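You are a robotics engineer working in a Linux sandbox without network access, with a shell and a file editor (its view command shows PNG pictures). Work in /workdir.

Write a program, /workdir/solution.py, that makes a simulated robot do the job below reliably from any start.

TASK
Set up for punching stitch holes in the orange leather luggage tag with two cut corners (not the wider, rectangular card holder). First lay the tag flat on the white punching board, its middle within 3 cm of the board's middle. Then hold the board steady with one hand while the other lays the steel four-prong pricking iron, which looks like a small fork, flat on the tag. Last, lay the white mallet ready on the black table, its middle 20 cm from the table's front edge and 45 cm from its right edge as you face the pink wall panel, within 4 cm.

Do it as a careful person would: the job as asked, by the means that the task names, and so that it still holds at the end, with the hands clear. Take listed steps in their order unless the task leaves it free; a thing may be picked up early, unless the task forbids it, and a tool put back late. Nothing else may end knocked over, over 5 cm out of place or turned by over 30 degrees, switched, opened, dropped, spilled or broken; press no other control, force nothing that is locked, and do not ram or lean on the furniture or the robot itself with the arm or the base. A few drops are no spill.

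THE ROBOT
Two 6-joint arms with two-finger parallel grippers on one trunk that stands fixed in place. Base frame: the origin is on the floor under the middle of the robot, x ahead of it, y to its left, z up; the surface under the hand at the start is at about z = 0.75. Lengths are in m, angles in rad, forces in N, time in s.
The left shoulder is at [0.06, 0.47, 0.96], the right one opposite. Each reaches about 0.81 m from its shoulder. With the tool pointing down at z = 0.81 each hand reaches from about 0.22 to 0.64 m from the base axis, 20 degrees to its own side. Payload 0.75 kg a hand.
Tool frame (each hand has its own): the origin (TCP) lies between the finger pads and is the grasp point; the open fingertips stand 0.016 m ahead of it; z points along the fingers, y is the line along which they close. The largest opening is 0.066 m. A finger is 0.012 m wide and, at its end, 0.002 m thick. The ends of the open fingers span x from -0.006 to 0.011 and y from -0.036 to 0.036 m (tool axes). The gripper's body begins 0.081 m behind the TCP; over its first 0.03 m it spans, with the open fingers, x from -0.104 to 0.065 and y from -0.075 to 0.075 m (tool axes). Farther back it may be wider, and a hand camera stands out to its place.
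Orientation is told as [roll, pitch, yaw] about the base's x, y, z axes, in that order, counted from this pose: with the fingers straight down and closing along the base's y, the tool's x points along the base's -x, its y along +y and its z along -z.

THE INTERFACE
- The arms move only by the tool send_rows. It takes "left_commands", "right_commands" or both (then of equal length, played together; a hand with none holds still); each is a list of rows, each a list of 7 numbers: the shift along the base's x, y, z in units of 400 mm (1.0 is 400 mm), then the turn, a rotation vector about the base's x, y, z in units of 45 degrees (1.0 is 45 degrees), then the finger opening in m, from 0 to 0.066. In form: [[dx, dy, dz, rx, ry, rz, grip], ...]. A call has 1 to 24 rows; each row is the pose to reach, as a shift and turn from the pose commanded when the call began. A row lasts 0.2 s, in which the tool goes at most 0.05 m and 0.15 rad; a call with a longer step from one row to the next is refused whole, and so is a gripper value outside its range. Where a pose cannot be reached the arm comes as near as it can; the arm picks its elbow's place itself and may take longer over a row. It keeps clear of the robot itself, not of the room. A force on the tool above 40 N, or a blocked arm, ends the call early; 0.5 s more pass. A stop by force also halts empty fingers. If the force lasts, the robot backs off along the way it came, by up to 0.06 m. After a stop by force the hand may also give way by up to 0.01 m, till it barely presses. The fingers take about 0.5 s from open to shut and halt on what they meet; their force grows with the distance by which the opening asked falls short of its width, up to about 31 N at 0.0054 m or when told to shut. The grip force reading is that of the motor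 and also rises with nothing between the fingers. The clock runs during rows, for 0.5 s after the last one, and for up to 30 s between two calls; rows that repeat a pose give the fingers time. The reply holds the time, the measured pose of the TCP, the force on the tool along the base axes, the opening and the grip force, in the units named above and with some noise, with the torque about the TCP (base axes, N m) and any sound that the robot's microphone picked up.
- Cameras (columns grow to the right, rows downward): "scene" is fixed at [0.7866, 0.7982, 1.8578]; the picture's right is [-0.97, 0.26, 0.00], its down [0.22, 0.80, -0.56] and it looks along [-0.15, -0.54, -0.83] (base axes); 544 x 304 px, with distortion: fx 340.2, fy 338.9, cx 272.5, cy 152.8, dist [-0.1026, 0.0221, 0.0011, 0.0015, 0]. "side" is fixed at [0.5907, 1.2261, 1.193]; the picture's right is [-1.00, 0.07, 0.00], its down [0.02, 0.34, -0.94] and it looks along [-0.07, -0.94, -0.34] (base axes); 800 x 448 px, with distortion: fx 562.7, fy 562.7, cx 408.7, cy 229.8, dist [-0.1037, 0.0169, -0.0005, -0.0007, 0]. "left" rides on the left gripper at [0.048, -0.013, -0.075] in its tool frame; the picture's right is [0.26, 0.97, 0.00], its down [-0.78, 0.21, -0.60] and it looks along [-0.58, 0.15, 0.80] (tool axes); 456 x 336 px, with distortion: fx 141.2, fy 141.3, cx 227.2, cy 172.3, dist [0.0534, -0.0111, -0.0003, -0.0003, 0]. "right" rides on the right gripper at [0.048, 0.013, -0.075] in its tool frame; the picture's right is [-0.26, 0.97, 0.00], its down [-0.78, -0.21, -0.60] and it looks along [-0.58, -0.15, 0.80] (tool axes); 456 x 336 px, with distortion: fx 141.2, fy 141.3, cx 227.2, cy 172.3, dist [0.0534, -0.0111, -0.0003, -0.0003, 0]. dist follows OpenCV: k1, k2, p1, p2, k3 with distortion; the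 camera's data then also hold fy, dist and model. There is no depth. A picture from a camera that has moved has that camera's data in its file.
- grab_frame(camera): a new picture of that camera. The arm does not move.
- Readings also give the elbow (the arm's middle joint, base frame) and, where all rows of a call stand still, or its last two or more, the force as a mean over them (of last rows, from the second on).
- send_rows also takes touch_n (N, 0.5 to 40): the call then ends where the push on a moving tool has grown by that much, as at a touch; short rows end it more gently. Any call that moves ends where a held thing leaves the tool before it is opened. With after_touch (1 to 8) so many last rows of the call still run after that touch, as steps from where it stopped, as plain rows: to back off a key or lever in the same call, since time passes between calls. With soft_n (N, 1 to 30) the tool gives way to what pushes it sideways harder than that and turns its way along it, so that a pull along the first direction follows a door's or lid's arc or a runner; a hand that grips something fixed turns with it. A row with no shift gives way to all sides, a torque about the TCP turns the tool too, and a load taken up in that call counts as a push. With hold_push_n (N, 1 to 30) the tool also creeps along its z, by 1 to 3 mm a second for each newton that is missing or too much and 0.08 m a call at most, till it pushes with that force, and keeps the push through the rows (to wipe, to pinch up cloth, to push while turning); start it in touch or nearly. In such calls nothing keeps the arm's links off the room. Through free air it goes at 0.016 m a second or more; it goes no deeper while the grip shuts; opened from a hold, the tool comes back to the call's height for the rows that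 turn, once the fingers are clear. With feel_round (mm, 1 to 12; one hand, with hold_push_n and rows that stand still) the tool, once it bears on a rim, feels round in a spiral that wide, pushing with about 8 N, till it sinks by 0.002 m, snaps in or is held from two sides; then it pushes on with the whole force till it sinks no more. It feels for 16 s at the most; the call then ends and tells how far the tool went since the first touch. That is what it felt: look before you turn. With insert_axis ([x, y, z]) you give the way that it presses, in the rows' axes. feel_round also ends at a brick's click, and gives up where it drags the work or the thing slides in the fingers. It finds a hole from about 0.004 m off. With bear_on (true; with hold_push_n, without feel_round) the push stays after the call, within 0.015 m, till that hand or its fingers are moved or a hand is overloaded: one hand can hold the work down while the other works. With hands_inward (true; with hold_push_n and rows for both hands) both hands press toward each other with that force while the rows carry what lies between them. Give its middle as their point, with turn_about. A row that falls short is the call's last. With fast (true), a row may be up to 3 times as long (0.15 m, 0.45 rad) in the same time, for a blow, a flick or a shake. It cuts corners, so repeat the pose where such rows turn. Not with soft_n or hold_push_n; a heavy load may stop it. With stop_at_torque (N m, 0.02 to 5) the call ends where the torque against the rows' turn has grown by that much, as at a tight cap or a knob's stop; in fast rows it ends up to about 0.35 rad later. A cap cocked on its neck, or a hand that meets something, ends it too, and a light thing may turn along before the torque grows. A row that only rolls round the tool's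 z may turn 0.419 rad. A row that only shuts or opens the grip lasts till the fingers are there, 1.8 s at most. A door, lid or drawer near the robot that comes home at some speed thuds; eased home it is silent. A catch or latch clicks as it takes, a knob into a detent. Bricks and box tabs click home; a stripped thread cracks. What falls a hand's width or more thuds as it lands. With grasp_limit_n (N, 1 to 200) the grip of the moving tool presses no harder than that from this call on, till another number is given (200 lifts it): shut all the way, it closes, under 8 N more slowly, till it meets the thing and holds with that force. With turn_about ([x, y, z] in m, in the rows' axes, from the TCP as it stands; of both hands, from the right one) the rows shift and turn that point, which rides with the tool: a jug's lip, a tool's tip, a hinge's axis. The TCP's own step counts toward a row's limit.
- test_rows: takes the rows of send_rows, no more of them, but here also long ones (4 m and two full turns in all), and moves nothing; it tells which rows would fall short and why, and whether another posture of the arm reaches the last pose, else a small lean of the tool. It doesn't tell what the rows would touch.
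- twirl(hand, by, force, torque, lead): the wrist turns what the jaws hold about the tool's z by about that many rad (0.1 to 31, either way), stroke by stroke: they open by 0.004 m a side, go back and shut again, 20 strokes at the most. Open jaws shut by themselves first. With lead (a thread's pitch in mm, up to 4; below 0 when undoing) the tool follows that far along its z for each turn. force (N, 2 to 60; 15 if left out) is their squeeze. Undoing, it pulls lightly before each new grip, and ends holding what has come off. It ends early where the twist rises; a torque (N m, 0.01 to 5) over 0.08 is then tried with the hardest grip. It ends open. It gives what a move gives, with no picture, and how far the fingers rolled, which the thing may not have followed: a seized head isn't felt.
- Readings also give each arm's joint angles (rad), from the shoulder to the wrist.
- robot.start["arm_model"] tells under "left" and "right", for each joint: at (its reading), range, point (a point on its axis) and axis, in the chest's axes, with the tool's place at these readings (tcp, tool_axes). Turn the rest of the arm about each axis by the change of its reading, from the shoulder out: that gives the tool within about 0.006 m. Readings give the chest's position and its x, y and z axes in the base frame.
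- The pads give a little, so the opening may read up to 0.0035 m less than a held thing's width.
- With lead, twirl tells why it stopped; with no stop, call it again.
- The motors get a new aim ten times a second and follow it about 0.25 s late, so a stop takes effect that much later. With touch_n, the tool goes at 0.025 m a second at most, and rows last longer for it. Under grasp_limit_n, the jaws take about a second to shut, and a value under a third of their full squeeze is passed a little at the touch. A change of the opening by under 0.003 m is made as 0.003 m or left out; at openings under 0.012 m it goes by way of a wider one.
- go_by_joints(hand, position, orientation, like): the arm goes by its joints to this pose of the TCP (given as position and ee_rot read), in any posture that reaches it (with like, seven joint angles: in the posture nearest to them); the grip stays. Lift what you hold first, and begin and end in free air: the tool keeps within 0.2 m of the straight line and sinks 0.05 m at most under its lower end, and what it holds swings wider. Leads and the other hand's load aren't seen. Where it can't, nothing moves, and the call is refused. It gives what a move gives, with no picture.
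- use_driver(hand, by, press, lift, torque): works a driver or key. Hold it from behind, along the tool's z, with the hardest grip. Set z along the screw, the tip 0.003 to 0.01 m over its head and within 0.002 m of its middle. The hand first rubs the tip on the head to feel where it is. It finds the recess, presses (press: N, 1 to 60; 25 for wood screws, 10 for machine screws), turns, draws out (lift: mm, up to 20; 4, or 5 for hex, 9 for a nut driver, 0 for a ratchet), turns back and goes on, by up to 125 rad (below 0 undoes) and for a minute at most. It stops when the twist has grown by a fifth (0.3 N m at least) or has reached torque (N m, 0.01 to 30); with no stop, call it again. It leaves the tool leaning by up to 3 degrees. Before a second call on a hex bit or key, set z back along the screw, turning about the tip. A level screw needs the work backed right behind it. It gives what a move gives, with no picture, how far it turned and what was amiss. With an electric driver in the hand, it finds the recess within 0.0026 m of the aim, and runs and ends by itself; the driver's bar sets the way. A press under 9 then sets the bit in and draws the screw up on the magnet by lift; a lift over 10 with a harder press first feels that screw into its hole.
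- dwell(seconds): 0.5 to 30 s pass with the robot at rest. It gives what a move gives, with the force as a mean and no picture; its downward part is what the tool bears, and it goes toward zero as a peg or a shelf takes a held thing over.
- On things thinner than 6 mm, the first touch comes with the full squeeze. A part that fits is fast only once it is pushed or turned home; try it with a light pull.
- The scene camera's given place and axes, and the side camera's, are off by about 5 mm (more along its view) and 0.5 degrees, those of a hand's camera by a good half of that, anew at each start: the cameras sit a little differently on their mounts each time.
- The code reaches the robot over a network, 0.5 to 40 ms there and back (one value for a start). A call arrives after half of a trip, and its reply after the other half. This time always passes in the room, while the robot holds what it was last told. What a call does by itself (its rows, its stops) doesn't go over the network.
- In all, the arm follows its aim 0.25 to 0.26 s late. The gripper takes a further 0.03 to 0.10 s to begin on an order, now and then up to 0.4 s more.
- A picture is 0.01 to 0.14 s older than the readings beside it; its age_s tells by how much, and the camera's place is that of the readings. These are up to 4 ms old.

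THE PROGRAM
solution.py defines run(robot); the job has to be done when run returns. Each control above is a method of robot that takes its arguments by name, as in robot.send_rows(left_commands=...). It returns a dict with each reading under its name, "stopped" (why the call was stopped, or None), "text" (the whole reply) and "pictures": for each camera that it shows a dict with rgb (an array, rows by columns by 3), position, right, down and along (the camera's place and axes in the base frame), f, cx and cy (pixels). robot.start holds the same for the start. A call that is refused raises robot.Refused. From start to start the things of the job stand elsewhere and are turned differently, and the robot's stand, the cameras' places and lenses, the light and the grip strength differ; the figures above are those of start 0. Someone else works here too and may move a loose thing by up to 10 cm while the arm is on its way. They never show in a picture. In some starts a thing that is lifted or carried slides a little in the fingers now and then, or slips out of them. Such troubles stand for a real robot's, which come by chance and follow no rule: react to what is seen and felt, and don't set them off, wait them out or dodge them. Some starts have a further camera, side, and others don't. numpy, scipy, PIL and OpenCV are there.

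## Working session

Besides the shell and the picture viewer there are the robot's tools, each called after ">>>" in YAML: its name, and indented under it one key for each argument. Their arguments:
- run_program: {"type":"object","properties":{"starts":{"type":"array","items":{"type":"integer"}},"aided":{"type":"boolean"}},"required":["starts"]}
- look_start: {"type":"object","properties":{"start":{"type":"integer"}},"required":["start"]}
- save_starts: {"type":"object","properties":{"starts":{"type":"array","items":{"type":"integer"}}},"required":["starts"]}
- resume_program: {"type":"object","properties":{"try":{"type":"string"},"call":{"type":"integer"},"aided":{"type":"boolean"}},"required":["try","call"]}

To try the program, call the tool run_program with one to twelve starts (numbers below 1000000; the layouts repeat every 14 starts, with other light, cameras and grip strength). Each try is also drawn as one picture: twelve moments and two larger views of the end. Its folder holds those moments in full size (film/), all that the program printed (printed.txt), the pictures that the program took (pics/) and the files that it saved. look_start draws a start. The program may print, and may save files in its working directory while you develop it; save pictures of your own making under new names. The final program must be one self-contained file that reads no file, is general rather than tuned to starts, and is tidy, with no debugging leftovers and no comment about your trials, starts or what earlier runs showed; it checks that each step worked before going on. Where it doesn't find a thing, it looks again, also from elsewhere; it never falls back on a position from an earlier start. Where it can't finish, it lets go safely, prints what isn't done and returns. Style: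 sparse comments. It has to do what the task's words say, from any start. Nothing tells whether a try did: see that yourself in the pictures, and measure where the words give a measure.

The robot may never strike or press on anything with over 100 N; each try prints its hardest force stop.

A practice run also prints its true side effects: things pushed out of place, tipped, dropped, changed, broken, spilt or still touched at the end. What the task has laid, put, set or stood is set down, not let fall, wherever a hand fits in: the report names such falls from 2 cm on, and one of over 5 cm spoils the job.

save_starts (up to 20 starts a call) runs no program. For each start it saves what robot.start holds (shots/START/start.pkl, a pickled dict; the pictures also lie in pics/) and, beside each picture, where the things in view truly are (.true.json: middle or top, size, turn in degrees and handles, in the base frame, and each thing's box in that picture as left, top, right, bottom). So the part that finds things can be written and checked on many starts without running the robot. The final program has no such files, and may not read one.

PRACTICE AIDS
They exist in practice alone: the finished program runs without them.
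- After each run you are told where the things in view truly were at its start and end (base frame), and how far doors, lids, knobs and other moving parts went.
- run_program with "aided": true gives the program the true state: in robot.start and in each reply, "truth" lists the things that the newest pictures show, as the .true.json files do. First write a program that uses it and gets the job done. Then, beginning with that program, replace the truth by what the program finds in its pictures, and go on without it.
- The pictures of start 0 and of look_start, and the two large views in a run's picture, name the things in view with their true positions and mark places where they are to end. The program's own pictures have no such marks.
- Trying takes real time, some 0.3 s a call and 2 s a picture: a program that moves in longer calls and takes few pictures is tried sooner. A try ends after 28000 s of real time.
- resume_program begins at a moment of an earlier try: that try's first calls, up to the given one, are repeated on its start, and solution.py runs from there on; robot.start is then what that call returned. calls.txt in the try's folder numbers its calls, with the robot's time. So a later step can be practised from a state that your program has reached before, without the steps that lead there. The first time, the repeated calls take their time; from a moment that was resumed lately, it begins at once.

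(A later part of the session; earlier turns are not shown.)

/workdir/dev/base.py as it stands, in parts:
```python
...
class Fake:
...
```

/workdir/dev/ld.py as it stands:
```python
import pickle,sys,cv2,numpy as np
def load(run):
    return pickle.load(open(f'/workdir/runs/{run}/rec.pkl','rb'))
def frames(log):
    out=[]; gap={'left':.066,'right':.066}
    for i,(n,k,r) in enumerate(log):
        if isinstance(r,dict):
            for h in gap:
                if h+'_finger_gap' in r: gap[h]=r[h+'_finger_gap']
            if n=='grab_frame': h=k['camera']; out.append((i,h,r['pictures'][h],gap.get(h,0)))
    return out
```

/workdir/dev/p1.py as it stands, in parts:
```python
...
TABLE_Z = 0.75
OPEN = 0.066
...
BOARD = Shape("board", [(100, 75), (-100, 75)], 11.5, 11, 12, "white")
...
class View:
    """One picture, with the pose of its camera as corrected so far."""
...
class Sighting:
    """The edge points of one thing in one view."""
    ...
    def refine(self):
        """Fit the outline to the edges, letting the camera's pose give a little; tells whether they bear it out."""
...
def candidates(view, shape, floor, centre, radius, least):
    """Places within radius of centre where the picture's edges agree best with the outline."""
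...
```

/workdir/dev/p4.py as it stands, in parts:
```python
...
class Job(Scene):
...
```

```bash
cd /workdir; cat dev/p4.py; cat dev/rec.py; cat dev/base.py
```

```text
# ---------------------------------------------------------------- the job

def differs(shape, a, b, shift, angle):
    return norm(a[:2] - b[:2]) > shift or abs(wrap(a[2] - b[2], shape.period)) > angle


class Job(Scene):
    STEPS = {TAG: "the tag does not lie in the middle of the board",
             IRON: "the pricking iron has not been laid on the tag with the board held steady",
             MALLET: "the mallet has not been laid at its place on the table"}
    MIDDLE = np.array([0.35, 0.05])     # of the space in front of the robot

    def __init__(self, robot):
        left, right = Arm(robot, "left"), Arm(robot, "right")
        left.other, right.other = right, left
        super().__init__([left, right])
        self.robot = robot
        self.fixed = [Camera(name, picture) for name, picture in robot.start["pictures"].items()
                      if name not in ("left", "right")]
        self.laid = []

    def look(self, camera, gap=OPEN):
        return View(camera, self.robot.grab_frame(camera=camera.name)["pictures"][camera.name], gap)

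    def fixed_views(self):
        return [self.look(camera) for camera in self.fixed]

    def travel(self, arm, q):
        """Take an empty hand to a posture; tells whether it got there."""
        for _ in range(2):
            if arm.play(self.way(arm, q), opening=OPEN):
                break
        return norm(arm.pose[:3] - arm.chain.pose(q)[:3]) < 0.04

    def park(self, arm):
        if np.abs(arm.joints - arm.home).max() > 0.25:
            self.travel(arm, arm.home)

    def view_from(self, arm, q):
        self.park(arm.other)
        self.travel(arm, q)
        return self.look(arm.camera, arm.gap)

    def sight(self, shape, views, centre=None, radius=0.13):
        """The best sighting of a thing within radius of centre. A partial one counts only at its known place."""
        known = self.place.get(shape)
        centre = known[:2] if centre is None else centre

        def sightings(centre, radius, least):
            floor = TABLE_Z
            if radius < 0.2 and self.bases(shape) and BOARD.distance(self.place[BOARD], centre) < radius:
                floor = (self.ground(shape, centre) + TABLE_Z + BOARD.top / 2) / 2
            found = [s for view in views
                     for s in detect(view, shape, floor, lambda place: self.rest(shape, place), centre, radius, least)]
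            return [s for s in found if not self.mistaken(s)]

        found = sightings(centre, radius, 0.6 if shape is BOARD else 0.85)
        if not found and known is not None:
            found = [s for s in sightings(known[:2], 0.015, 0.45) if not differs(shape, s.place, known, 0.015, 0.2)]
        return max(found, default=None, key=lambda s: s.score ** 2 / np.sqrt(max(s.grain, 0.001)))

    def mistaken(self, sighting):
        """Whether what looks like the iron is the mallet's handle."""
        return (sighting.shape is IRON and MALLET in self.place
                and MALLET.distance(self.place[MALLET], to_world(sighting.place, IRON.points)).mean() < 0.004)

    def note(self, sighting):
        shape, place = sighting.shape, sighting.place.copy()
        if shape in self.place:
            place[2] = self.place[shape][2] + wrap(place[2] - self.place[shape][2], shape.period)
        self.place[shape], self.floor[shape] = place, self.rest(shape, place)

    def spot(self, shape, views, centre=None, radius=0.13):
        """Note where a thing lies if the views show it."""
        sighting = self.sight(shape, views, centre, radius)
        if sighting:
            self.note(sighting)
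        dbg_spot(shape, sighting, self)
        return sighting is not None

    def has_moved(self, shape, views):
        """Whether the views show a thing well away from where it was."""
        sighting = self.sight(shape, views)
        dbg("has_moved", shape.name, sighting and (sighting.place - self.place[shape]))
        moved = sighting is not None and differs(shape, sighting.place, self.place[shape], 0.015, 0.15)
        if moved:
            self.note(sighting)
        return moved

    def search(self, shape):
        """Look for a thing with the hands' cameras: round its last place, then all over the table."""
        last = self.place[shape][:2] if shape in self.place else self.MIDDLE
        spots = combinations([0.27, 0.4, 0.53], np.linspace(-0.42, 0.48, 7))
        spots = spots[np.argsort(norm(spots - last))]
        for spot in [last] * 3 + list(spots) * 2:
            arm = self.arms[int(spot[1] < self.random.uniform(-0.08, 0.08))]
            postures = self.viewpoints(arm, spot + combinations([-0.06, 0.06], [-0.06, 0.06]))[:8]
            if len(postures):
                views = [self.view_from(arm, self.random.choice(postures))]
                if self.spot(shape, views, spot, 0.18):
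                    return
        raise Trouble("the %s is not to be found" % shape.name)

    def calibrate(self):
        """Look at the board from many postures to learn the arms' and cameras' errors."""
        views = self.fixed_views()
        if not self.spot(BOARD, views, self.MIDDLE, 0.35):
            self.search(BOARD)
        board = self.place[BOARD]
        sightings = list(filter(None, [self.sight(BOARD, [view]) for view in views]))
        for arm in self.arms:
            postures = self.viewpoints(arm, to_world(board, BOARD.corners))
            for q in sorted(most_varied(postures, 6), key=lambda q: arm.side * q[5]):
                views.append(self.view_from(arm, q))
                sighting = self.sight(BOARD, views[-1:])
                if sighting:
                    sightings.append(sighting)
                    arm.camera.fits += 1
                    adjust(sightings, board)
            views.append(self.view_from(arm, arm.home))
            dbg("calibrated", arm.name, len(postures), arm.camera.fits, np.degrees(arm.camera.error[:6]), board)
        for view in views:
            view.update()
        after = self.fixed_views()
        if min(arm.camera.fits for arm in self.arms) < 4 or self.has_moved(BOARD, after):
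            return None
        return views + after

    def survey(self):
        for arm in self.arms:
            self.park(arm)
        for _ in range(3):
            views = self.calibrate()
            if views:
                break
            for camera in self.fixed + [arm.camera for arm in self.arms]:
                camera.error[:], camera.fits = 0, 0
        else:
            raise Trouble("the board is not seen well enough")
        for corner in combinations([-0.1, 0.1], [-0.45, 0.45]):
            self.table = find_table(views, self.place[BOARD])
            if self.table is not None:
                break
            arm = self.arms[int(corner[1] < 0)]
            for q in most_varied(self.viewpoints(arm, (self.place[BOARD][:2] + corner)[None]), 2):
                views.append(self.view_from(arm, q))
        else:
            raise Trouble("the table's edges are not to be found")
        for shape in (TAG, MALLET, IRON):
            if not self.spot(shape, views, self.MIDDLE, 0.5):
                self.search(shape)

    def lift_off(self, arm):
        """Raise a hand from the table or the board, then open it."""
        above = hovering(arm.pose, HOVER + 0.01)
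        arm.rise(raised(arm.pose, 0.03))
        arm.slide(above, opening=OPEN)

    def let_go(self, arm):
        arm.set_opening(min(OPEN, max(arm.gap + 0.009, 0.016)))
        self.lift_off(arm)

    def find_under(self, arm, shape):
        if not self.spot(shape, [self.look(arm.camera, arm.gap)]):
            self.search(shape)

    def pinch(self, shape, move):
        """Close in on a thing, looking again on the way down; tells whether the fingers hold it."""
        arm, planned = move.arm, self.place[shape]

        def target():
            return self.pick_poses(shape, move.grip[None])[0][0]

        self.park(arm.other)
        if not self.travel(arm, arm.chain.joints_at(hovering(target(), HOVER + 0.015))):
            self.doubt += 1
            return False
        for height in (HOVER, 0.03):
            arm.lower(hovering(target(), height))
            views = [self.look(arm.camera, arm.gap)]
            found = self.spot(shape, views)
            if shape is not MALLET and norm(self.place[MALLET][:2] - self.place[shape][:2]) < 0.15:
                self.has_moved(MALLET, views)
            if (not found or differs(shape, planned, self.place[shape], 0.02, 0.2)
                    or self.pick_costs(arm, shape, move.grip[None])[0] == np.inf
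                    or self.carry_path(shape, move) is None):
                if height < HOVER:
                    arm.rise(raised(arm.pose, HOVER - height))
                if not found:
                    self.doubt += 0.5
                    self.search(shape)
                return False
        arm.opening = shape.opening
        height = arm.touch_down(target())
        if height < 0.009:
            arm.set_opening(0.0, grasp_limit_n=shape.squeeze)
            if arm.gap > shape.width[1]:
                dbg("again", arm.gap)
                arm.set_opening(0.0, grasp_limit_n=shape.squeeze + 8)
        dbg("pinch", shape.name, height, arm.gap)
        if height < 0.009 and self.holds(arm, shape):
            return True
        self.doubt += 0.5
        self.let_go(arm)
        self.find_under(arm, shape)
        return False

    def holds(self, arm, shape):
        return shape.width[0] < arm.gap < shape.width[1]

    def hold_board(self, arm, busy):
        """Press the board down with shut fingers; tells whether they bear on it, with nothing moved meanwhile."""
        pose = self.holding_pose(arm, busy)
        if pose is None or not self.travel(arm, arm.chain.joints_at(raised(pose, HOVER))):
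            self.doubt += 1
            return False
        views = [self.look(arm.camera, arm.gap)] + self.fixed_views()
        if any([self.has_moved(BOARD, views), self.has_moved(TAG, views)]):
            return False
        arm.opening = 0.0
        height = arm.touch_down(pose)
        dbg("hold", height, arm.pose, arm.force)
        if not -0.009 < height < 0.007:
            self.doubt += 1
            self.lift_off(arm)
            return False
        arm.send([arm.joints] * 5, hold_push_n=6, bear_on=True, insert_axis=[0, 0, -1])
        dbg("bear", arm.pose, arm.force, arm.stopped)
        return True

    def carry(self, shape, move, path):
        """Lift a pinched thing, take it along the path and set it down; tells whether it came all the way."""
        arm = move.arm
        arrived = arm.rise(path[0]) and self.holds(arm, shape)
        dbg("lifted", arm.gap, (arm.pose - path[0]) * 1e3)
        arrived = arrived and arm.play(arm.chain.joints_at(path), 0.02) and self.holds(arm, shape)
        dbg("carried", arm.gap, (arm.pose - path[-1]) * 1e3)
        if arrived:
            arm.touch_down(grip_poses(move.goal[:3], move.goal[3], move.grip))
        elif arm.gap > shape.width[0]:
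            self.set_down(arm)
        arrived = arrived and self.holds(arm, shape)
        dbg("put", arm.gap, arrived)
        yaw = arm.pose[5] - move.grip[1]
        self.place[shape] = np.r_[arm.pose[:2] - grip_poses(np.r_[0, 0, yaw], 0, move.grip)[:2], yaw]
        self.let_go(arm)
        return arrived

    def set_down(self, arm):
        """Lower what a hand holds onto whatever is below it."""
        pose = arm.pose
        floor = self.ground(MALLET, pose[:2])
        arm.touch_down(np.r_[pose[:2], floor + TIP * np.cos(pose[4]), pose[3:]])

    def transfer(self, shape):
        """One go at moving a thing to its goal or toward it."""
        move = self.plan(shape)
        if move is None:
            raise Trouble("the %s lies where the fingers cannot take it" % shape.name)
        arm = move.arm
        dbg("PLAN", shape.name, arm.name, move.grip, move.goal, move.final)
        if not self.pinch(shape, move):
            return
        path = self.carry_path(shape, move)
        steady = shape is IRON and move.final
        if steady:
            busy = arm.chain.joints_at(np.vstack([path[::2], raised(path[-1], -0.016), hovering(path[-1], HOVER)]))
            ready = self.hold_board(arm.other, busy)
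        else:
            ready = not (shape is TAG and self.has_moved(BOARD, self.fixed_views()))
        if not ready:
            self.let_go(arm)
            return
        arrived = self.carry(shape, move, path)
        if steady:
            dbg("holder", arm.other.pose, arm.other.force)
            self.lift_off(arm.other)
            self.park(arm.other)
        self.find_under(arm, shape)
        if arrived and move.final:
            self.laid.append(shape)
            self.doubt = 0.0
            if shape is not MALLET:
                self.review(arm)

    def review(self, arm):
        """Look afresh at the board and what lies on it."""
        postures = self.viewpoints(arm, to_world(self.place[BOARD], 0.8 * BOARD.corners))
        views = [self.view_from(arm, q) for q in postures[:1]]
        for shape in [BOARD] + [shape for shape in self.laid if shape is not MALLET]:
            if not self.spot(shape, views):
                self.search(shape)

    def in_place(self, shape):
        place = self.place[shape]
        if shape is TAG:
            return norm(place[:2] - self.place[BOARD][:2]) < 0.022
        if shape is IRON:
            ends = to_local(self.place[TAG], to_world(place, [(0.03, 0), (-0.03, 0)]))
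            return (np.abs(ends) < [0.052, 0.024]).all()
        return norm(place[:2] - self.mallet_spot()) < 0.027 and self.floor[MALLET] == TABLE_Z

    def next_thing(self):
        """The thing of the first step that is not done; the steps after it have to follow it again."""
        for k, shape in enumerate(self.STEPS):
            if shape not in self.laid or not self.in_place(shape):
                del self.laid[k:]
                return shape
        return None

    def work(self):
        self.survey()
        for _ in range(24):
            shape = self.next_thing()
            if shape is None:
                self.review(self.arms[0])
                if self.next_thing() is None:
                    return
            else:
                self.transfer(shape)
        raise Trouble("too many attempts went wrong")

    def withdraw(self):
        """Set down whatever is still held and take both hands away."""
        for arm in self.arms:
            if arm.opening == 0 and arm.gap > IRON.width[0]:
                self.set_down(arm)
                self.let_go(arm)
            elif arm.pose[2] < TABLE_Z + HOVER:
                self.lift_off(arm)
        for arm in self.arms:
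            self.park(arm)


def most_varied(postures, count):
    spread = postures * [2, 1, 1, 1.5, 1.5, 0.6]
    chosen = []
    for _ in range(min(count, len(postures))):
        chosen.append(np.argmax(cdist(spread, spread[chosen] if chosen else spread.mean(0)[None]).min(1)))
    return postures[chosen]


def run(robot):
    job = Job(robot)
    try:
        job.work()
    except (Trouble, robot.Refused) as trouble:
        print("Stopped:", trouble)
    job.withdraw()
    job.next_thing()
    left = [text for shape, text in job.STEPS.items() if shape not in job.laid]
    print("Not done: " + "; ".join(left) + "." if left else "The tag, the pricking iron and the mallet are laid out.")


# ======== dev recorder
import pickle as _pk, traceback as _tb
class _Rec:
    def __init__(s, robot):
        s._r=robot; s.start=robot.start; s.Refused=robot.Refused; s.log=[]; s.t=0
    def __getattr__(s,n):
        def f(**k):
            try: r=getattr(s._r,n)(**k)
            except s._r.Refused as e:
                s.log.append((n,k,e)); raise
            s.t=r.get('time',s.t)
            s.log.append((n,k,r))
            if n=='grab_frame' and r.get('truth'): dbg_truth(r['truth'])
            return r
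        return f
_run=run
_LOG=[]
def dbg(*a):
    _LOG.append('%3d %5.1f '%(len(_R.log),_R.t)+' '.join(np.array2string(x,precision=3,suppress_small=True,max_line_width=200) if isinstance(x,np.ndarray) else ('%.4f'%x if isinstance(x,float) else str(x)) for x in a))
_TR={}
def dbg_truth(T):
    for t in (T['things'] if isinstance(T,dict) else T):
        if 'centre' in t and t['name'] in('leather luggage tag','punching board','four-prong pricking iron','mallet'):
            v=np.r_[t['centre'],t['yaw'],t.get('tilt',0)]; o=_TR.get(t['name'])
            if o is None or (abs(v-o)>[.0015,.0015,.0015,1.5,1.5]).any(): dbg('TRUE',t['name'][:10],v); _TR[t['name']]=v
def dbg_force(arm,reply):
    arm.force=np.array(reply[arm.name+'_contact_force'])
    o=getattr(arm,'other',None)
    if o is not None and o.opening==0 and o.gap<.003: dbg('   other',np.array(reply[o.name+'_position'])-o.reading[:3],np.array(reply[o.name+'_contact_force']))
def dbg_spot(shape,s,job):
    dbg('spot',shape.name,*((s.view.camera.name,s.place,'floor %.4f/%.4f score %.2f sup %.2f vis %.2f grain %.1f'%(s.floor,job.floor[shape],s.score,s.support,s.visible,s.grain*1e3)) if s else ('NONE',)))
def run(robot):
    global _R
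    _R=_Rec(robot)
    try: _run(_R)
    except Exception:
        dbg(_tb.format_exc()); raise
    finally:
        _pk.dump((robot.start,_R.log),open('rec.pkl','wb')); open('dbg.txt','w').write('\n'.join(_LOG)+'\n')
import sys; sys.path.insert(0,'/workdir/dev')
VERB=[0]
def dbg(*a):
    if VERB[0]: print('   .',*[x.round(3) if hasattr(x,'round') else x for x in a])
def dbg_force(a,r): pass
exec(''.join(open(f'/workdir/dev/p{i}.py').read() for i in (1,2,3)))
import pickle,mont,time,json,glob
from ld import *
np.set_printoptions(suppress=True,linewidth=170)
NM={BOARD:'punching board',TAG:'leather luggage tag',IRON:'four-prong pricking iron',MALLET:'mallet'}
def truth(s):
    T={}
    for f in glob.glob(f'/workdir/shots/{s%14}/pics/*.true.json'):
        for t in json.load(open(f))['things']:
            T[t['name']+('' if 'centre' in t else '_top')]=t
    return T
def tplace(T,sh): t=T[NM[sh]]; return np.r_[t['centre'][:2],np.radians(t['yaw'])]
def err(shape,place,T):
    t=tplace(T,shape); return np.r_[(place[:2]-t[:2])*1e3,np.degrees(wrap(place[2]-t[2],shape.period))].round(1)
class Fake:
    def __init__(s,st): s.start=st
def mkarms(st):
    arms=[Arm(Fake(st),h) for h in('left','right')]; arms[0].other,arms[1].other=arms[1],arms[0]; return arms
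def mkcams(st):
    c={h:Camera(h,p) for h,p in st['pictures'].items() if h in('scene','side')}
    c.update({a.name:a.camera for a in mkarms(st)}); return c
exec(open('/workdir/dev/p4.py').read())
def dbg_spot(*a): pass
class Run:
    """offline: recalibrate from the logged frames; views by call number (as in dbg.txt)"""
    def __init__(s,run):
        s.st,s.log=load(run); s.job=J=Job(Fake(s.st)); s.cams={c.name:c for c in J.fixed+[a.camera for a in J.arms]}
        s.fr={i+1:(h,p,g) for i,h,p,g in frames(s.log)}; s.T={}; cur=dict(truth(int(run.split('start')[1])))
        for i,(n,k,r) in enumerate(s.log):
            if isinstance(r,dict) and r.get('truth'):
                T=r['truth']; cur=dict(cur); cur.update({t['name']:t for t in (T['things'] if isinstance(T,dict) else T) if 'centre' in t})
            s.T[i+1]=cur
        sg=[]; board=None; n=0
        for i in s.fr:
            v=s.view(i)
            if v.camera.chain:
                n+=1
                if n>14: break
                if n in(7,14): continue
            if board is None: J.spot(BOARD,[v],J.MIDDLE,.35); board=J.place.get(BOARD)
            if board is None: continue
            x=J.sight(BOARD,[v])
            if x:
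                sg.append(x)
                if v.camera.chain: v.camera.fits+=1; adjust(sg,board)
    def view(s,i):
        h,p,g=s.fr[i]; v=View(s.cams[h],p,g); v.rgb=p['rgb']; return v
    def true(s,i,sh): return tplace(s.T[i],sh),s.T[i][NM[sh]]['foot_top_z'][0]
    def pic(s,i,shapes=(),z=2,crop=None):
        v=s.view(i); im=cv2.resize(np.ascontiguousarray(v.rgb[...,::-1]),None,fx=z,fy=z,interpolation=cv2.INTER_CUBIC)
        for sh in shapes:
            P,f=s.true(i,sh); px,_=v.project(at_height(to_world(P,sh.points),f+sh.rim)); seen=v.sample('white',at_height(to_world(P,sh.points),f+sh.rim))[1]
            for p,o in zip((px+.5)*z-.5,seen): cv2.circle(im,tuple(int(round(x)) for x in p),1,(0,255,0) if o else (0,0,255),-1)
        cv2.putText(im,str(i),(3,18),0,.6,(0,255,0),1); return im
```

```bash
cd /workdir; cat runs/007_start3/dbg.txt | cut -c1-220; ls runs/007_start3 runs/007_start3/pics | head -50
```

```text
  3   4.8 TRUE leather lu [ 0.291 -0.188  0.751  0.     0.   ]
  3   4.8 TRUE punching b [  0.312   0.074   0.756 -10.      0.   ]
  3   4.8 TRUE four-prong [  0.306   0.254   0.752 -45.      0.   ]
  3   4.8 TRUE mallet [ 0.359  0.458  0.757 40.     2.   ]
  4   4.8 spot board side [0.332 0.276 1.579] floor 0.7500/0.7500 score 0.44 sup 0.74 vis 1.00 grain 3.6
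 20  36.8 calibrated left 34 0 [0. 0. 0. 0. 0. 0.] [0.332 0.276 1.579]
 35  59.6 calibrated right 19 0 [0. 0. 0. 0. 0. 0.] [0.332 0.276 1.579]
 39  59.6 spot board side [0.365 0.37  0.688] floor 0.7500/0.7500 score 0.46 sup 0.71 vis 1.00 grain 2.7
 53  85.5 calibrated left 38 0 [0. 0. 0. 0. 0. 0.] [0.365 0.37  0.688]
 57  95.0 calibrated right 1 0 [0. 0. 0. 0. 0. 0.] [0.365 0.37  0.688]
 61  95.0 spot board side [0.332 0.312 1.554] floor 0.7500/0.7500 score 0.44 sup 0.78 vis 1.00 grain 3.2
 78 126.4 calibrated left 21 0 [0. 0. 0. 0. 0. 0.] [0.332 0.312 1.554]
 93 148.3 calibrated right 14 0 [0. 0. 0. 0. 0. 0.] [0.332 0.312 1.554]
runs/007_start3:
calls.txt
dbg.txt
film
film.png
pics
printed.txt
rec.pkl
solution.py

runs/007_start3/pics:
000_left.json
000_left.png
000_right.json
000_right.png
000_scene.json
000_scene.png
000_side.json
000_side.png
003_scene.json
003_scene.png
004_side.json
004_side.png
008_left.json
008_left.png
010_left.json
010_left.png
013_left.json
013_left.png
015_left.json
015_left.png
019_left.json
019_left.png
021_left.json
021_left.png
024_left.json
024_left.png
026_right.json
026_right.png
029_right.json
029_right.png
031_right.json
031_right.png
034_right.json
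034_right.png
036_right.json
036_right.png
038_right.json
038_right.png
042_right.json
```

```bash
cd /workdir; for s in 8 9 10 11; do echo == $s; grep -vE '   other|before touch|press|eased|TRUE' runs/007_start$s/dbg.txt | cut -c1-150 | head -60; done; cat dev/x2.py
```

```text
== 8
  4   5.0 spot board scene [ 0.375 -0.015  2.969] floor 0.7500/0.7500 score 0.83 sup 0.95 vis 1.00 grain 5.9
 18  25.9 calibrated left 38 6 [-0.517  0.275 -0.077  0.339 -1.131 -0.491] [0.387 0.009 2.967]
 33  48.8 calibrated right 32 6 [-0.854 -0.128  0.281  1.461  1.718  0.664] [0.383 0.01  2.955]
 35  48.8 has_moved board [0.    0.    0.013]
 35  48.8 table [0.653 0.    0.   ] [np.int64(59), np.int64(53), np.int64(44), np.int64(22)]
 35  48.8 spot tag right [ 0.266 -0.152 -0.009] floor 0.7500/0.7500 score 0.75 sup 1.00 vis 1.00 grain 1.7
 35  48.8 spot mallet left [0.309 0.236 3.824] floor 0.7500/0.7500 score 0.81 sup 0.96 vis 0.89 grain 1.7
 35  48.8 spot pricking iron left [0.464 0.181 1.155] floor 0.7500/0.7500 score 0.80 sup 1.00 vis 1.00 grain 2.2
 35  48.8 direct tag 0.5296
 35  48.8 PLAN tag right [ 0.     3.142 -0.3  ] [0.383 0.01  5.05  0.761 0.268] True
 39  66.7 spot tag right [ 0.269 -0.151 -0.013] floor 0.7500/0.7500 score 0.72 sup 1.00 vis 1.00 grain 1.1
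 41  68.5 spot tag right [ 0.268 -0.152 -0.016] floor 0.7500/0.7500 score 0.74 sup 1.00 vis 1.00 grain 0.9
 46  78.2 again 0.0554
 47  79.3 pinch tag -0.0000 0.0491
 49  79.3 has_moved board [0.    0.    0.012]
 50  81.1 lifted 0.0491 [-0.864  0.339 -4.371 -8.576 -0.721  7.711]
 51  84.0 STOPPED right stopped in row 7 (right hand): the held thing left the tool; the commanded pose is now the measured one
 51  84.0 carried 0.0000 [-62.538 -88.995  11.553 -16.538  31.744 686.13 ]
 51  84.0 put 0.0000 False
 55  88.7 spot tag right [ 0.302 -0.11   5.857] floor 0.7500/0.7500 score 0.76 sup 1.00 vis 1.00 grain 1.2
 55  88.7 direct tag 0.3412
 55  88.7 PLAN tag right [ 0.   0.  -0.3] [0.383 0.01  6.359 0.761 0.168] True
 59  97.6 spot tag right [ 0.303 -0.11   5.855] floor 0.7500/0.7500 score 0.75 sup 1.00 vis 1.00 grain 1.1
 62 100.1 spot tag right [ 0.303 -0.111  5.851] floor 0.7500/0.7500 score 0.75 sup 1.00 vis 1.00 grain 0.8
 67 109.8 again 0.0590
 68 110.9 pinch tag -0.0001 0.0491
 70 110.9 has_moved board [ 0.   -0.    0.01]
 71 112.7 lifted 0.0490 [ 0.417  1.525 -4.829 12.473  2.871 -8.176]
 72 115.2 carried 0.0490 [  0.894   5.256  13.779  39.286  14.422 -13.77 ]
 78 120.3 put 0.0490 True
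 82 125.0 spot tag right [0.383 0.01  0.069] floor 0.7615/0.7615 score 0.72 sup 1.00 vis 1.00 grain 1.1
 84 128.9 spot board right [0.385 0.01  2.95 ] floor 0.7500/0.7500 score 0.84 sup 1.00 vis 0.71 grain 1.6
 84 128.9 spot tag right [0.383 0.01  0.068] floor 0.7615/0.7615 score 0.77 sup 1.00 vis 1.00 grain 1.2
 84 128.9 direct pricking iron 0.0118
 88 136.3 spot pricking iron left [0.467 0.18  1.157] floor 0.7500/0.7500 score 0.80 sup 1.00 vis 1.00 grain 1.1
 90 137.9 spot pricking iron left [0.466 0.181 1.158] floor 0.7500/0.7500 score 0.80 sup 1.00 vis 1.00 grain 0.9
 96 144.5 pinch pricking iron -0.0015 0.0053
 97 146.4 lifted 0.0053 [-1.431  0.954 -6.011  2.718  2.066  0.422]
 98 149.7 carried 0.0053 [  7.257   1.438  17.697 -33.229   1.485   8.767]
102 153.8 put 0.0053 True
105 159.5 DATA pricking iron
109 163.1 direct mallet 0.2139
114 172.5 spot mallet left [0.309 0.24  3.832] floor 0.7500/0.7500 score 0.84 sup 0.98 vis 1.00 grain 1.1
116 174.1 spot mallet NONE
120 183.8 spot mallet left [0.373 0.205 3.768] floor 0.7500/0.7500 score 0.86 sup 1.00 vis 1.00 grain 0.8
120 183.8 direct mallet 0.3147
123 187.1 spot mallet left [0.374 0.205 3.774] floor 0.7500/0.7500 score 0.85 sup 0.98 vis 1.00 grain 1.2
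125 188.7 spot mallet left [0.374 0.205 3.774] floor 0.7500/0.7500 score 0.83 sup 0.96 vis 1.00 grain 0.9
131 194.6 pinch mallet -0.0020 0.0098
132 196.3 lifted 0.0096 [   -0.785     0.719    -4.017    -0.201    -3.384 -6279.545]
133 199.4 carried 0.0096 [    3.875    -0.295    10.23    -21.772   -34.129 -6296.499]
139 204.5 put 0.0098 True
142 209.7 DATA mallet
146 213.6 DATA views
== 9
  4   4.8 spot board side [0.38  0.055 3.004] floor 0.7500/0.7500 score 0.86 sup 1.00 vis 1.00 grain 4.8
 18  29.4 calibrated left 39 6 [ 0.365  0.203 -0.415 -1.312  1.509  3.631] [0.353 0.075 3.007]
 33  53.3 calibrated right 34 6 [-0.237 -0.628  0.031  1.075  0.695  2.266] [0.354 0.078 3.007]
 35  53.3 has_moved board [-0.     0.    -0.002]
 35  53.3 table [0.609 0.053 0.   ] [np.int64(58), np.int64(48), np.int64(44), np.int64(26)]
 35  53.3 spot tag right [ 0.306 -0.136 -0.   ] floor 0.7500/0.7500 score 0.80 sup 1.00 vis 1.00 grain 1.8
 35  53.3 spot mallet left [0.489 0.342 0.417] floor 0.7500/0.7500 score 0.87 sup 1.00 vis 0.94 grain 1.5
 35  53.3 spot pricking iron left [0.244 0.211 3.592] floor 0.7500/0.7500 score 0.83 sup 1.00 vis 0.88 grain 0.9
 35  53.3 direct tag 0.6149
 35  53.3 PLAN tag right [ 0.    0.   -0.45] [0.354 0.078 6.934 0.761 0.184] True
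 38  67.5 spot tag right [ 0.308 -0.138 -0.008] floor 0.7500/0.7500 score 0.77 sup 1.00 vis 1.00 grain 1.1
 40  69.0 spot tag NONE
 43  73.8 spot tag NONE
 45  75.4 spot tag right [ 0.22  -0.142  0.007] floor 0.7500/0.7500 score 0.57 sup 0.82 vis 1.00 grain 1.5
 45  75.4 direct tag 1.2055
 45  75.4 PLAN tag right [ 0.01   3.142 -0.45 ] [0.354 0.078 4.839 0.761 0.488] True
 49  86.2 spot tag NONE
 51  89.6 spot tag right [ 0.221 -0.143 -0.003] floor 0.7500/0.7500 score 0.69 sup 0.97 vis 0.82 grain 1.4
 51  89.6 direct tag 1.0968
 51  89.6 PLAN tag right [0.   0.   0.45] [0.354 0.078 4.578 0.761 0.645] True
 54  96.3 spot tag right [ 0.218 -0.143  0.001] floor 0.7500/0.7500 score 0.71 sup 1.00 vis 0.78 grain 1.3
 56  97.9 spot tag right [ 0.218 -0.142  0.002] floor 0.7500/0.7500 score 0.71 sup 1.00 vis 0.78 grain 1.0
 61 107.6 again 0.0566
 62 108.7 pinch tag 0.0010 0.0491
 64 108.7 has_moved board [-0.     0.    -0.002]
 65 110.7 lifted 0.0491 [-3.282 -0.491 -6.488 -0.512 -3.038  9.707]
 66 114.6 carried 0.0491 [  6.561   2.318   6.918  27.93  -48.842   4.297]
 69 117.2 put 0.0491 True
 73 121.9 spot tag right [0.352 0.077 4.591] floor 0.7615/0.7615 score 0.73 sup 1.00 vis 1.00 grain 1.3
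 75 123.9 spot board right [0.357 0.08  3.008] floor 0.7500/0.7500 score 0.88 sup 1.00 vis 1.00 grain 1.5
 75 123.9 spot tag right [0.353 0.076 4.598] floor 0.7615/0.7615 score 0.81 sup 1.00 vis 1.00 grain 1.5
 75 123.9 direct pricking iron 0.0853
 79 133.6 spot pricking iron left [0.245 0.212 3.592] floor 0.7500/0.7500 score 0.79 sup 0.96 vis 1.00 grain 1.1
 81 135.1 spot pricking iron left [0.244 0.212 3.595] floor 0.7500/0.7500 score 0.73 sup 0.86 vis 1.00 grain 0.9
 85 140.1 pinch pricking iron 0.0017 0.0055
 86 141.8 lifted 0.0055 [   -1.642    -0.162    -2.09      2.517    -1.8   -6292.526]
 87 144.3 carried 0.0055 [    3.352     2.028     6.865    17.486    19.324 -6280.668]
 89 146.7 put 0.0055 True
 92 151.5 DATA pricking iron
 96 155.1 direct mallet 0.0958
100 160.4 spot mallet left [0.489 0.343 0.419] floor 0.7500/0.7500 score 0.85 sup 0.98 vis 0.89 grain 1.1
102 162.0 spot mallet left [0.488 0.343 0.419] floor 0.7500/0.7500 score 0.80 sup 0.93 vis 0.85 grain 0.9
107 167.5 pinch mallet 0.0004 0.0097
108 169.5 lifted 0.0097 [   -2.796     0.532    -5.49     -9.624    -6.866 -6285.976]
109 173.2 carried 0.0097 [    7.951     1.755    15.548    26.778    43.225 -6279.528]
114 177.8 put 0.0097 True
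117 182.5 DATA mallet
121 186.2 DATA views
== 10
  4   5.3 spot board scene [ 0.343 -0.037  3.074] floor 0.7500/0.7500 score 0.87 sup 1.00 vis 1.00 grain 4.3
 18  28.0 calibrated left 31 6 [-0.796  0.217 -0.153  3.468  1.074 -0.593] [ 0.333 -0.035  3.073]
 33  55.9 calibrated right 37 6 [ 0.466  0.485 -0.552  0.171 -1.814 -2.352] [ 0.337 -0.032  3.081]
 35  55.9 has_moved board [ 0.    -0.    -0.006]
 35  55.9 table [ 0.617 -0.042  0.   ] [np.int64(59), np.int64(52), np.int64(44), np.int64(36)]
 35  55.9 spot tag right [ 0.323 -0.27   0.002] floor 0.7500/0.7500 score 0.70 sup 1.00 vis 1.00 grain 1.6
 35  55.9 spot mallet left [0.28  0.148 2.135] floor 0.7500/0.7500 score 0.87 sup 0.98 vis 0.94 grain 1.4
 35  55.9 spot pricking iron left [0.4   0.102 0.775] floor 0.7500/0.7500 score 0.87 sup 1.00 vis 1.00 grain 2.1
 35  55.9 direct tag 0.0282
 35  55.9 PLAN tag right [0. 0. 0.] [ 0.337 -0.032  5.96   0.761  0.162] True
 38  70.1 spot tag right [ 0.322 -0.271  0.002] floor 0.7500/0.7500 score 0.75 sup 1.00 vis 1.00 grain 1.1
 40  71.7 spot tag right [ 0.322 -0.272  0.001] floor 0.7500/0.7500 score 0.75 sup 1.00 vis 1.00 grain 0.9
 47  82.9 again 0.0591
 48  84.1 pinch tag -0.0012 0.0493
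 50  84.1 has_moved board [ 0.    -0.    -0.006]
 51  86.0 lifted 0.0490 [-2.51   1.364 -3.123  5.164  4.384  5.625]
 52  90.3 STOPPED right stopped in row 15 (right hand): the held thing left the tool; the commanded pose is now the measured one
 52  90.3 carried 0.0000 [  5.919  -2.733   6.885   8.339 -34.19   10.686]
 52  90.3 put 0.0000 False
 56  95.1 spot tag right [ 0.34  -0.069  6.029] floor 0.7615/0.7615 score 0.72 sup 1.00 vis 1.00 grain 1.4
 56  95.1 direct tag 0.0008
 56  95.1 PLAN tag right [0.    3.142 0.   ] [ 0.337 -0.032  5.96   0.761  0.162] True
 60 104.6 spot tag right [ 0.342 -0.071  6.029] floor 0.7615/0.7615 score 0.72 sup 1.00 vis 1.00 grain 1.1
 63 107.1 spot tag right [ 0.342 -0.071  6.03 ] floor 0.7615/0.7615 score 0.70 sup 1.00 vis 1.00 grain 0.9
 67 112.6 pinch tag 0.0015 0.0493
 69 112.6 has_moved board [ 0.    -0.001  0.001]
 70 114.8 STOPPED right stopped in row 5 (right hand): the held thing left the tool; the commanded pose is now the measured one
 70 114.8 lifted 0.0283 [ 1.278  0.906 -3.027  0.05  -0.973  0.646]
 70 114.8 carried 0.0283 [  5.762 -37.487  -3.027   0.05   -0.973  70.011]
 70 114.8 put 0.0283 False
 74 120.5 spot tag right [ 0.342 -0.069  6.022] floor 0.7615/0.7615 score 0.72 sup 1.00 vis 1.00 grain 1.2
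 74 120.5 direct tag 0.0007
 74 120.5 PLAN tag right [0. 0. 0.] [ 0.337 -0.032  5.96   0.761  0.162] True
 78 130.7 spot tag right [ 0.341 -0.067  6.022] floor 0.7615/0.7615 score 0.73 sup 1.00 vis 1.00 grain 1.1
 81 133.0 spot tag right [ 0.341 -0.067  6.022] floor 0.7615/0.7615 score 0.73 sup 1.00 vis 1.00 grain 0.9
 88 140.8 pinch tag -0.0011 0.0496
 90 140.8 has_moved board [ 0.002  0.005 -0.004]
 91 143.1 lifted 0.0493 [-1.487 -1.095 -3.564 -5.906 -0.012 -4.85 ]
 92 144.1 carried 0.0493 [  3.399   2.122  16.663  34.25  -10.591   5.571]
 97 149.6 put 0.0493 True
101 154.4 spot tag right [ 0.337 -0.031  5.959] floor 0.7615/0.7615 score 0.73 sup 1.00 vis 1.00 grain 1.1
103 158.8 spot board right [ 0.338 -0.03   3.086] floor 0.7500/0.7500 score 0.87 sup 1.00 vis 0.83 grain 1.3
103 158.8 spot tag right [ 0.336 -0.032  5.96 ] floor 0.7615/0.7615 score 0.73 sup 1.00 vis 1.00 grain 1.4
103 158.8 direct pricking iron 0.0862
107 168.3 spot pricking iron left [0.399 0.105 0.772] floor 0.7500/0.7500 score 0.87 sup 1.00 vis 1.00 grain 1.1
107 168.3 has_moved mallet None
109 170.0 spot pricking iron left [0.399 0.106 0.773] floor 0.7500/0.7500 score 0.80 sup 0.94 vis 1.00 grain 0.9
109 170.0 has_moved mallet None
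113 174.3 pinch pricking iron 0.0016 0.0053
114 176.2 lifted 0.0053 [   -2.306     1.109    -4.758   -10.793    -2.291 -6277.976]
115 179.4 carried 0.0053 [    5.641    -1.434    18.747    40.267    12.284 -6292.951]
119 183.3 put 0.0053 True
122 188.3 DATA pricking iron
126 192.3 direct mallet 0.3531
130 196.9 spot mallet left [0.278 0.149 2.13 ] floor 0.7500/0.7500 score 0.88 sup 0.98 vis 1.00 grain 1.1
132 198.5 spot mallet left [0.278 0.15  2.132] floor 0.7500/0.7500 score 0.87 sup 0.98 vis 0.96 grain 0.9
139 206.2 pinch mallet -0.0006 0.0098
140 208.1 lifted 0.0098 [    2.635     1.398    -5.005     6.928    -2.34  -6281.51 ]
141 213.1 carried 0.0098 [    4.136    -3.952    15.264    12.856   -63.338 -6279.626]
145 216.6 put 0.0098 True
== 11
  4   5.3 spot board side [ 0.374  0.04  -0.002] floor 0.7500/0.7500 score 0.86 sup 1.00 vis 1.00 grain 5.1
 18  30.1 calibrated left 38 6 [ 1.077 -0.117  0.064 -4.073  0.276 -0.358] [0.367 0.056 0.   ]
 33  58.6 calibrated right 28 6 [-0.812 -0.09  -0.151  2.023  1.027 -1.898] [0.368 0.06  0.001]
 35  58.6 has_moved board [-0.  0.  0.]
 35  58.6 table [0.608 0.055 0.   ] [np.int64(57), np.int64(52), np.int64(44), np.int64(10)]
 35  58.6 spot tag right [ 0.262 -0.148 -0.006] floor 0.7500/0.7500 score 0.74 sup 1.00 vis 1.00 grain 2.8
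 35  58.6 spot mallet left [0.366 0.351 2.092] floor 0.7500/0.7500 score 0.83 sup 0.96 vis 0.93 grain 1.7
 35  58.6 spot pricking iron left [0.312 0.182 0.408] floor 0.7500/0.7500 score 0.85 sup 1.00 vis 0.92 grain 1.6
 35  58.6 direct tag 0.8274
 35  58.6 PLAN tag right [ 0.     3.142 -0.45 ] [0.368 0.06  4.713 0.761 0.3  ] True
 39  76.3 spot tag right [ 0.262 -0.148 -0.004] floor 0.7500/0.7500 score 0.75 sup 1.00 vis 1.00 grain 1.2
 41  78.1 spot tag right [ 0.262 -0.148 -0.004] floor 0.7500/0.7500 score 0.72 sup 1.00 vis 1.00 grain 0.9
 46  85.8 pinch tag 0.0030 0.0495
 48  85.8 has_moved board [-0.  0.  0.]
 49  87.7 lifted 0.0495 [    1.348     0.953    -1.731   -16.66      9.463 -6270.268]
 50  90.9 STOPPED right stopped in row 10 (right hand): the held thing left the tool; the commanded pose is now the measured one
 50  90.9 carried 0.0257 [-41.318 -81.831   9.266  -4.382  27.252 621.199]
 50  90.9 put 0.0257 False
 54  95.7 spot tag NONE
 57 102.3 spot tag right [ 0.307 -0.062  5.61 ] floor 0.7500/0.7500 score 0.80 sup 1.00 vis 1.00 grain 1.8
 57 102.3 direct tag 0.1736
 57 102.3 PLAN tag left [ 0.   0.  -0.3] [0.368 0.06  0.001 0.761 0.   ] True
 61 112.2 spot tag left [ 0.304 -0.064  5.611] floor 0.7500/0.7500 score 0.72 sup 1.00 vis 1.00 grain 1.0
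 63 113.8 spot tag left [ 0.305 -0.063  5.611] floor 0.7500/0.7500 score 0.72 sup 1.00 vis 1.00 grain 0.8
 68 120.8 pinch tag -0.0004 0.0493
 70 120.8 has_moved board [-0.     0.    -0.001]
 71 122.9 lifted 0.0493 [-0.262  0.684 -6.873  4.653  3.463 -0.805]
 72 125.4 carried 0.0491 [ -1.423  -3.42    9.775   7.044 -15.574 -14.52 ]
 77 130.1 put 0.0493 True
 81 135.1 spot tag left [0.368 0.061 0.002] floor 0.7615/0.7615 score 0.72 sup 1.00 vis 1.00 grain 1.1
 83 138.4 spot board left [ 0.371  0.06  -0.01 ] floor 0.7500/0.7500 score 0.84 sup 0.97 vis 0.52 grain 1.6
 83 138.4 spot tag left [0.371 0.059 0.002] floor 0.7615/0.7615 score 0.75 sup 1.00 vis 1.00 grain 1.3
 83 138.4 direct pricking iron 0.0685
 87 146.9 spot pricking iron left [0.314 0.183 0.407] floor 0.7500/0.7500 score 0.87 sup 1.00 vis 1.00 grain 1.0
 90 149.3 spot pricking iron left [0.313 0.183 0.409] floor 0.7500/0.7500 score 0.85 sup 1.00 vis 1.00 grain 0.8
 97 156.8 pinch pricking iron -0.0008 0.0054
 98 158.8 lifted 0.0054 [   -1.588     0.965    -2.624     3.537    -3.29  -6282.008]
 99 161.3 carried 0.0054 [    2.495    -2.798    12.349    22.99     26.838 -6282.429]
104 165.9 put 0.0054 True
107 170.7 DATA pricking iron
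111 174.5 direct mallet 0.0484
115 183.1 spot mallet left [0.368 0.353 2.091] floor 0.7500/0.7500 score 0.83 sup 0.96 vis 1.00 grain 1.1
118 185.5 spot mallet left [0.368 0.353 2.093] floor 0.7500/0.7500 score 0.81 sup 0.94 vis 1.00 grain 0.8
125 192.1 pinch mallet -0.0006 0.0094
126 193.9 lifted 0.0094 [  4.704  -1.719   2.473 -17.228  20.993   1.746]
127 198.2 carried 0.0094 [ 3.124  3.149 -2.402  5.669  7.352  3.676]
131 202.0 put 0.0094 True
134 206.9 DATA mallet
138 210.8 DATA views


def _work(self):
    self.survey()
    for k in range(4):
        if TAG in self.laid: break
        self.transfer(TAG)
    B=self.place[BOARD]; near=1 if abs(wrap(B[2]))<1.6 else -1
    base=Scene.goals
    def goals(shape):
        xs=[-.075*near] if shape is IRON else [.07*near]
        ys=[.01] if shape is IRON else [.03*near,.05*near]
        c=combinations(xs,ys,np.r_[1.3,1.57,1.8,-1.3,-1.57,-1.8])
        return np.c_[to_world(B,c[:,:2]),c[:,2]+B[2],np.full(len(c),self.top(BOARD)),np.zeros(len(c))]
    self.goals=goals
    for shape in (IRON,MALLET):
        for k in range(4):
            m=self.plan(shape)
            if m is None: break
            if not self.pinch(shape,m): continue
            ok=self.carry(shape,m,self.carry_path(shape,m)); self.floor[shape]=m.goal[3]
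            dbg('DATA',shape.name); self.look(m.arm.camera); m.arm.slide(raised(m.arm.pose,-.04)); self.look(m.arm.camera); m.arm.rise(raised(m.arm.pose,.05))
            if m.final or not ok: break
    dbg('DATA views')
    for arm in self.arms:
        for shape in (IRON,MALLET):
            ps=self.viewpoints(arm,self.place[shape][:2]+combinations([-.06,.06],[-.06,.06]))[:12]
            for q in most_varied(ps,2): self.view_from(arm,q)
Job.work=_work
```

```bash
cd /workdir; python3 -c "
import cv2,numpy as np
a=cv2.imread('runs/007_start3/pics/003_scene.png'); b=cv2.imread('runs/007_start3/pics/004_side.png')
a=cv2.resize(a,(800,447),interpolation=cv2.INTER_CUBIC)
cv2.imwrite('/tmp/m.png',np.vstack([a,b]))"; cat runs/007_start10/printed.txt | tail -20
```

```text
Not done: the pricking iron has not been laid on the tag with the board held steady; the mallet has not been laid at its place on the table.
```

View /tmp/m.png

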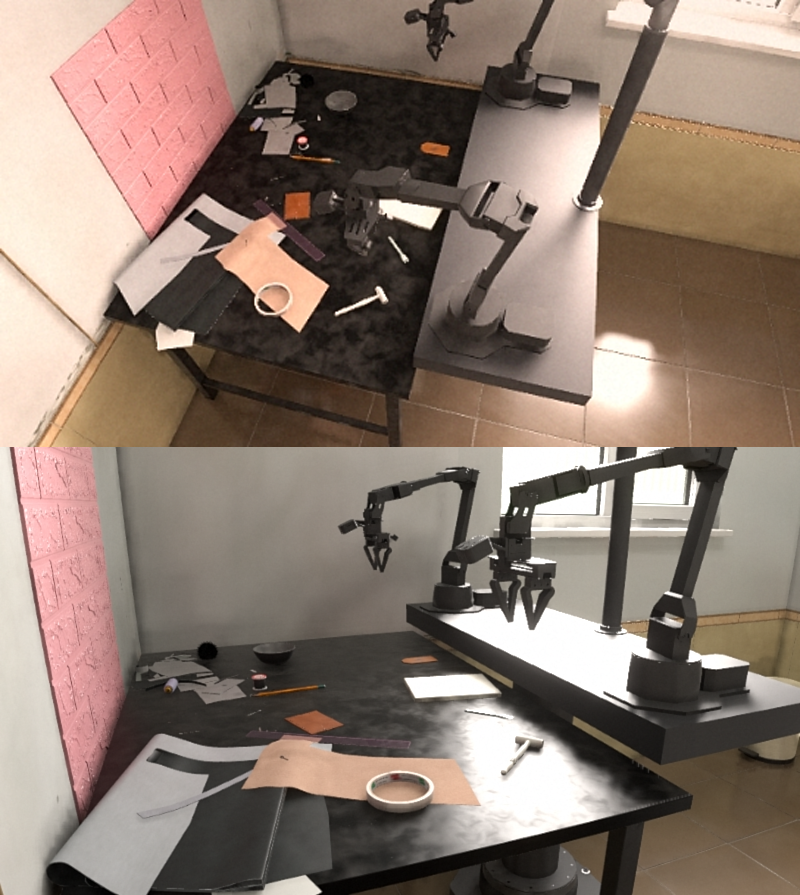

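```bash
cd /workdir; cat > /tmp/t.py <<'E'
exec(open('/workdir/dev/base.py').read())
st,log=load('007_start3'); J=Job(Fake(st)); cams={c.name:c for c in J.fixed+[a.camera for a in J.arms]}
fr=[(h,p,OPEN) for h,p in st['pictures'].items()]+[(h,p,g) for i,h,p,g in frames(log)][:2]
for h,p,g in fr:
    v=View(cams[h],p,g); print(h,v.position.round(2))
    for c in candidates(v,BOARD,TABLE_Z,J.MIDDLE,.35,.6):
        s=Sighting(v,BOARD,c,TABLE_Z); ok=s.refine(); print('   ',c.round(3),ok,[round(getattr(s,k,-1),2) for k in('score','support','visible')])
E
python3 /tmp/t.py; ls runs; cat dev/ld.py dev/ed.py
```

```text
scene [0.07 1.1  1.99]
    [0.31  0.058 2.932] True [np.float64(0.73), np.float64(0.82), np.float64(0.98)]
    [0.318 0.082 2.793] True [np.float64(0.63), np.float64(0.71), np.float64(0.97)]
    [0.334 0.034 1.396] False [np.float64(0.41), np.float64(0.47), np.float64(1.0)]
    [0.334 0.066 2.653] False [np.float64(0.44), np.float64(0.51), np.float64(0.98)]
    [0.342 0.074 1.396] False [np.float64(0.33), np.float64(0.38), np.float64(1.0)]
    [0.358 0.05  3.002] False [np.float64(0.34), np.float64(0.38), np.float64(1.0)]
    [0.31  0.09  2.374] False [np.float64(0.45), np.float64(0.53), np.float64(0.95)]
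    [0.414 0.042 3.002] False [np.float64(0.34), np.float64(0.4), np.float64(1.0)]
right [ 0.29 -0.09  1.08]
    [0.302 0.058 3.002] True [np.float64(0.88), np.float64(1.0), np.float64(0.64)]
    [0.35  0.05  2.932] False [np.float64(0.73), np.float64(0.84), np.float64(0.55)]
    [0.334 0.082 1.396] False [np.float64(0.5), np.float64(0.57), np.float64(0.76)]
    [0.326 0.058 3.002] True [np.float64(0.88), np.float64(1.0), np.float64(0.64)]
    [0.278 0.066 3.002] False [np.float64(0.56), np.float64(0.64), np.float64(0.57)]
    [0.374 0.05  3.002] False [np.float64(0.51), np.float64(0.59), np.float64(0.71)]
left [0.36 0.25 1.07]
    [0.31  0.082 2.932] True [np.float64(0.84), np.float64(1.0), np.float64(0.41)]
    [0.334 0.05  1.396] False [np.float64(0.71), np.float64(0.85), np.float64(0.45)]
    [0.342 0.098 1.326] False [np.float64(0.44), np.float64(0.52), np.float64(0.53)]
    [0.366 0.066 2.862] False [np.float64(0.29), np.float64(0.36), np.float64(0.57)]
    [0.31  0.058 0.   ] True [np.float64(0.84), np.float64(1.0), np.float64(0.41)]
side [0.84 1.22 1.18]
    [0.366 0.37  0.698] False [np.float64(0.42), np.float64(0.66), np.float64(1.0)]
    [0.334 0.298 1.536] True [np.float64(0.42), np.float64(0.71), np.float64(1.0)]
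    [0.31  0.29  1.117] False [np.float64(0.27), np.float64(0.48), np.float64(1.0)]
    [0.326 0.274 1.606] False [np.float64(0.39), np.float64(0.66), np.float64(1.0)]
    [0.334 0.322 1.466] True [np.float64(0.42), np.float64(0.74), np.float64(1.0)]
    [0.382 0.386 0.698] False [np.float64(0.44), np.float64(0.67), np.float64(1.0)]
    [0.342 0.346 0.698] False [np.float64(0.32), np.float64(0.52), np.float64(1.0)]
    [0.382 0.354 0.698] False [np.float64(0.31), np.float64(0.52), np.float64(1.0)]
scene [0.07 1.1  1.99]
    [0.31  0.138 0.   ] False [np.float64(0.37), np.float64(0.41), np.float64(1.0)]
    [0.278 0.05  1.326] False [np.float64(0.39), np.float64(0.47), np.float64(0.98)]
    [0.334 0.146 0.07 ] False [np.float64(0.34), np.float64(0.4), np.float64(1.0)]
    [0.302 0.058 2.862] False [np.float64(0.39), np.float64(0.46), np.float64(0.9)]
    [0.294 0.162 1.536] False [np.float64(0.38), np.float64(0.43), np.float64(1.0)]
    [0.27  0.138 0.14 ] False [np.float64(0.36), np.float64(0.4), np.float64(0.72)]
    [0.334 0.162 1.396] False [np.float64(0.33), np.float64(0.4), np.float64(1.0)]
    [0.23  0.058 1.257] False [np.float64(0.32), np.float64(0.4), np.float64(0.6)]
side [0.84 1.22 1.18]
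    [0.366 0.37  0.698] False [np.float64(0.43), np.float64(0.66), np.float64(1.0)]
    [0.334 0.298 1.536] True [np.float64(0.43), np.float64(0.72), np.float64(1.0)]
    [0.31  0.29  1.117] False [np.float64(0.27), np.float64(0.5), np.float64(1.0)]
    [0.326 0.274 1.606] True [np.float64(0.44), np.float64(0.74), np.float64(1.0)]
    [0.334 0.322 1.466] True [np.float64(0.4), np.float64(0.71), np.float64(1.0)]
    [0.382 0.386 0.698] False [np.float64(0.44), np.float64(0.69), np.float64(1.0)]
    [0.342 0.346 0.698] False [np.float64(0.33), np.float64(0.53), np.float64(1.0)]
    [0.382 0.354 0.698] False [np.float64(0.31), np.float64(0.5), np.float64(1.0)]
002_start0
003_start1
003_start2
003_start3
003_start5
004_start0
004_start6
005_start1
006_start0
006_start2
006_start4
006_start7
007_start10
007_start11
007_start3
007_start8
007_start9
import pickle,sys,cv2,numpy as np
def load(run):
    return pickle.load(open(f'/workdir/runs/{run}/rec.pkl','rb'))
def frames(log):
    out=[]; gap={'left':.066,'right':.066}
    for i,(n,k,r) in enumerate(log):
        if isinstance(r,dict):
            for h in gap:
                if h+'_finger_gap' in r: gap[h]=r[h+'_finger_gap']
            if n=='grab_frame': h=k['camera']; out.append((i,h,r['pictures'][h],gap.get(h,0)))
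    return out
def sub(f,*pairs):
    f='/workdir/dev/'+f; s=open(f).read()
    for a,b in zip(pairs[::2],pairs[1::2]):
        assert s.count(a)==1,(f,a,s.count(a)); s=s.replace(a,b)
    open(f,'w').write(s)
def between(f,a,b,new):
    f='/workdir/dev/'+f; s=open(f).read(); i=s.index(a); j=s.index(b,i+1) if b else len(s)
    open(f,'w').write(s[:i]+new+s[j:])
```

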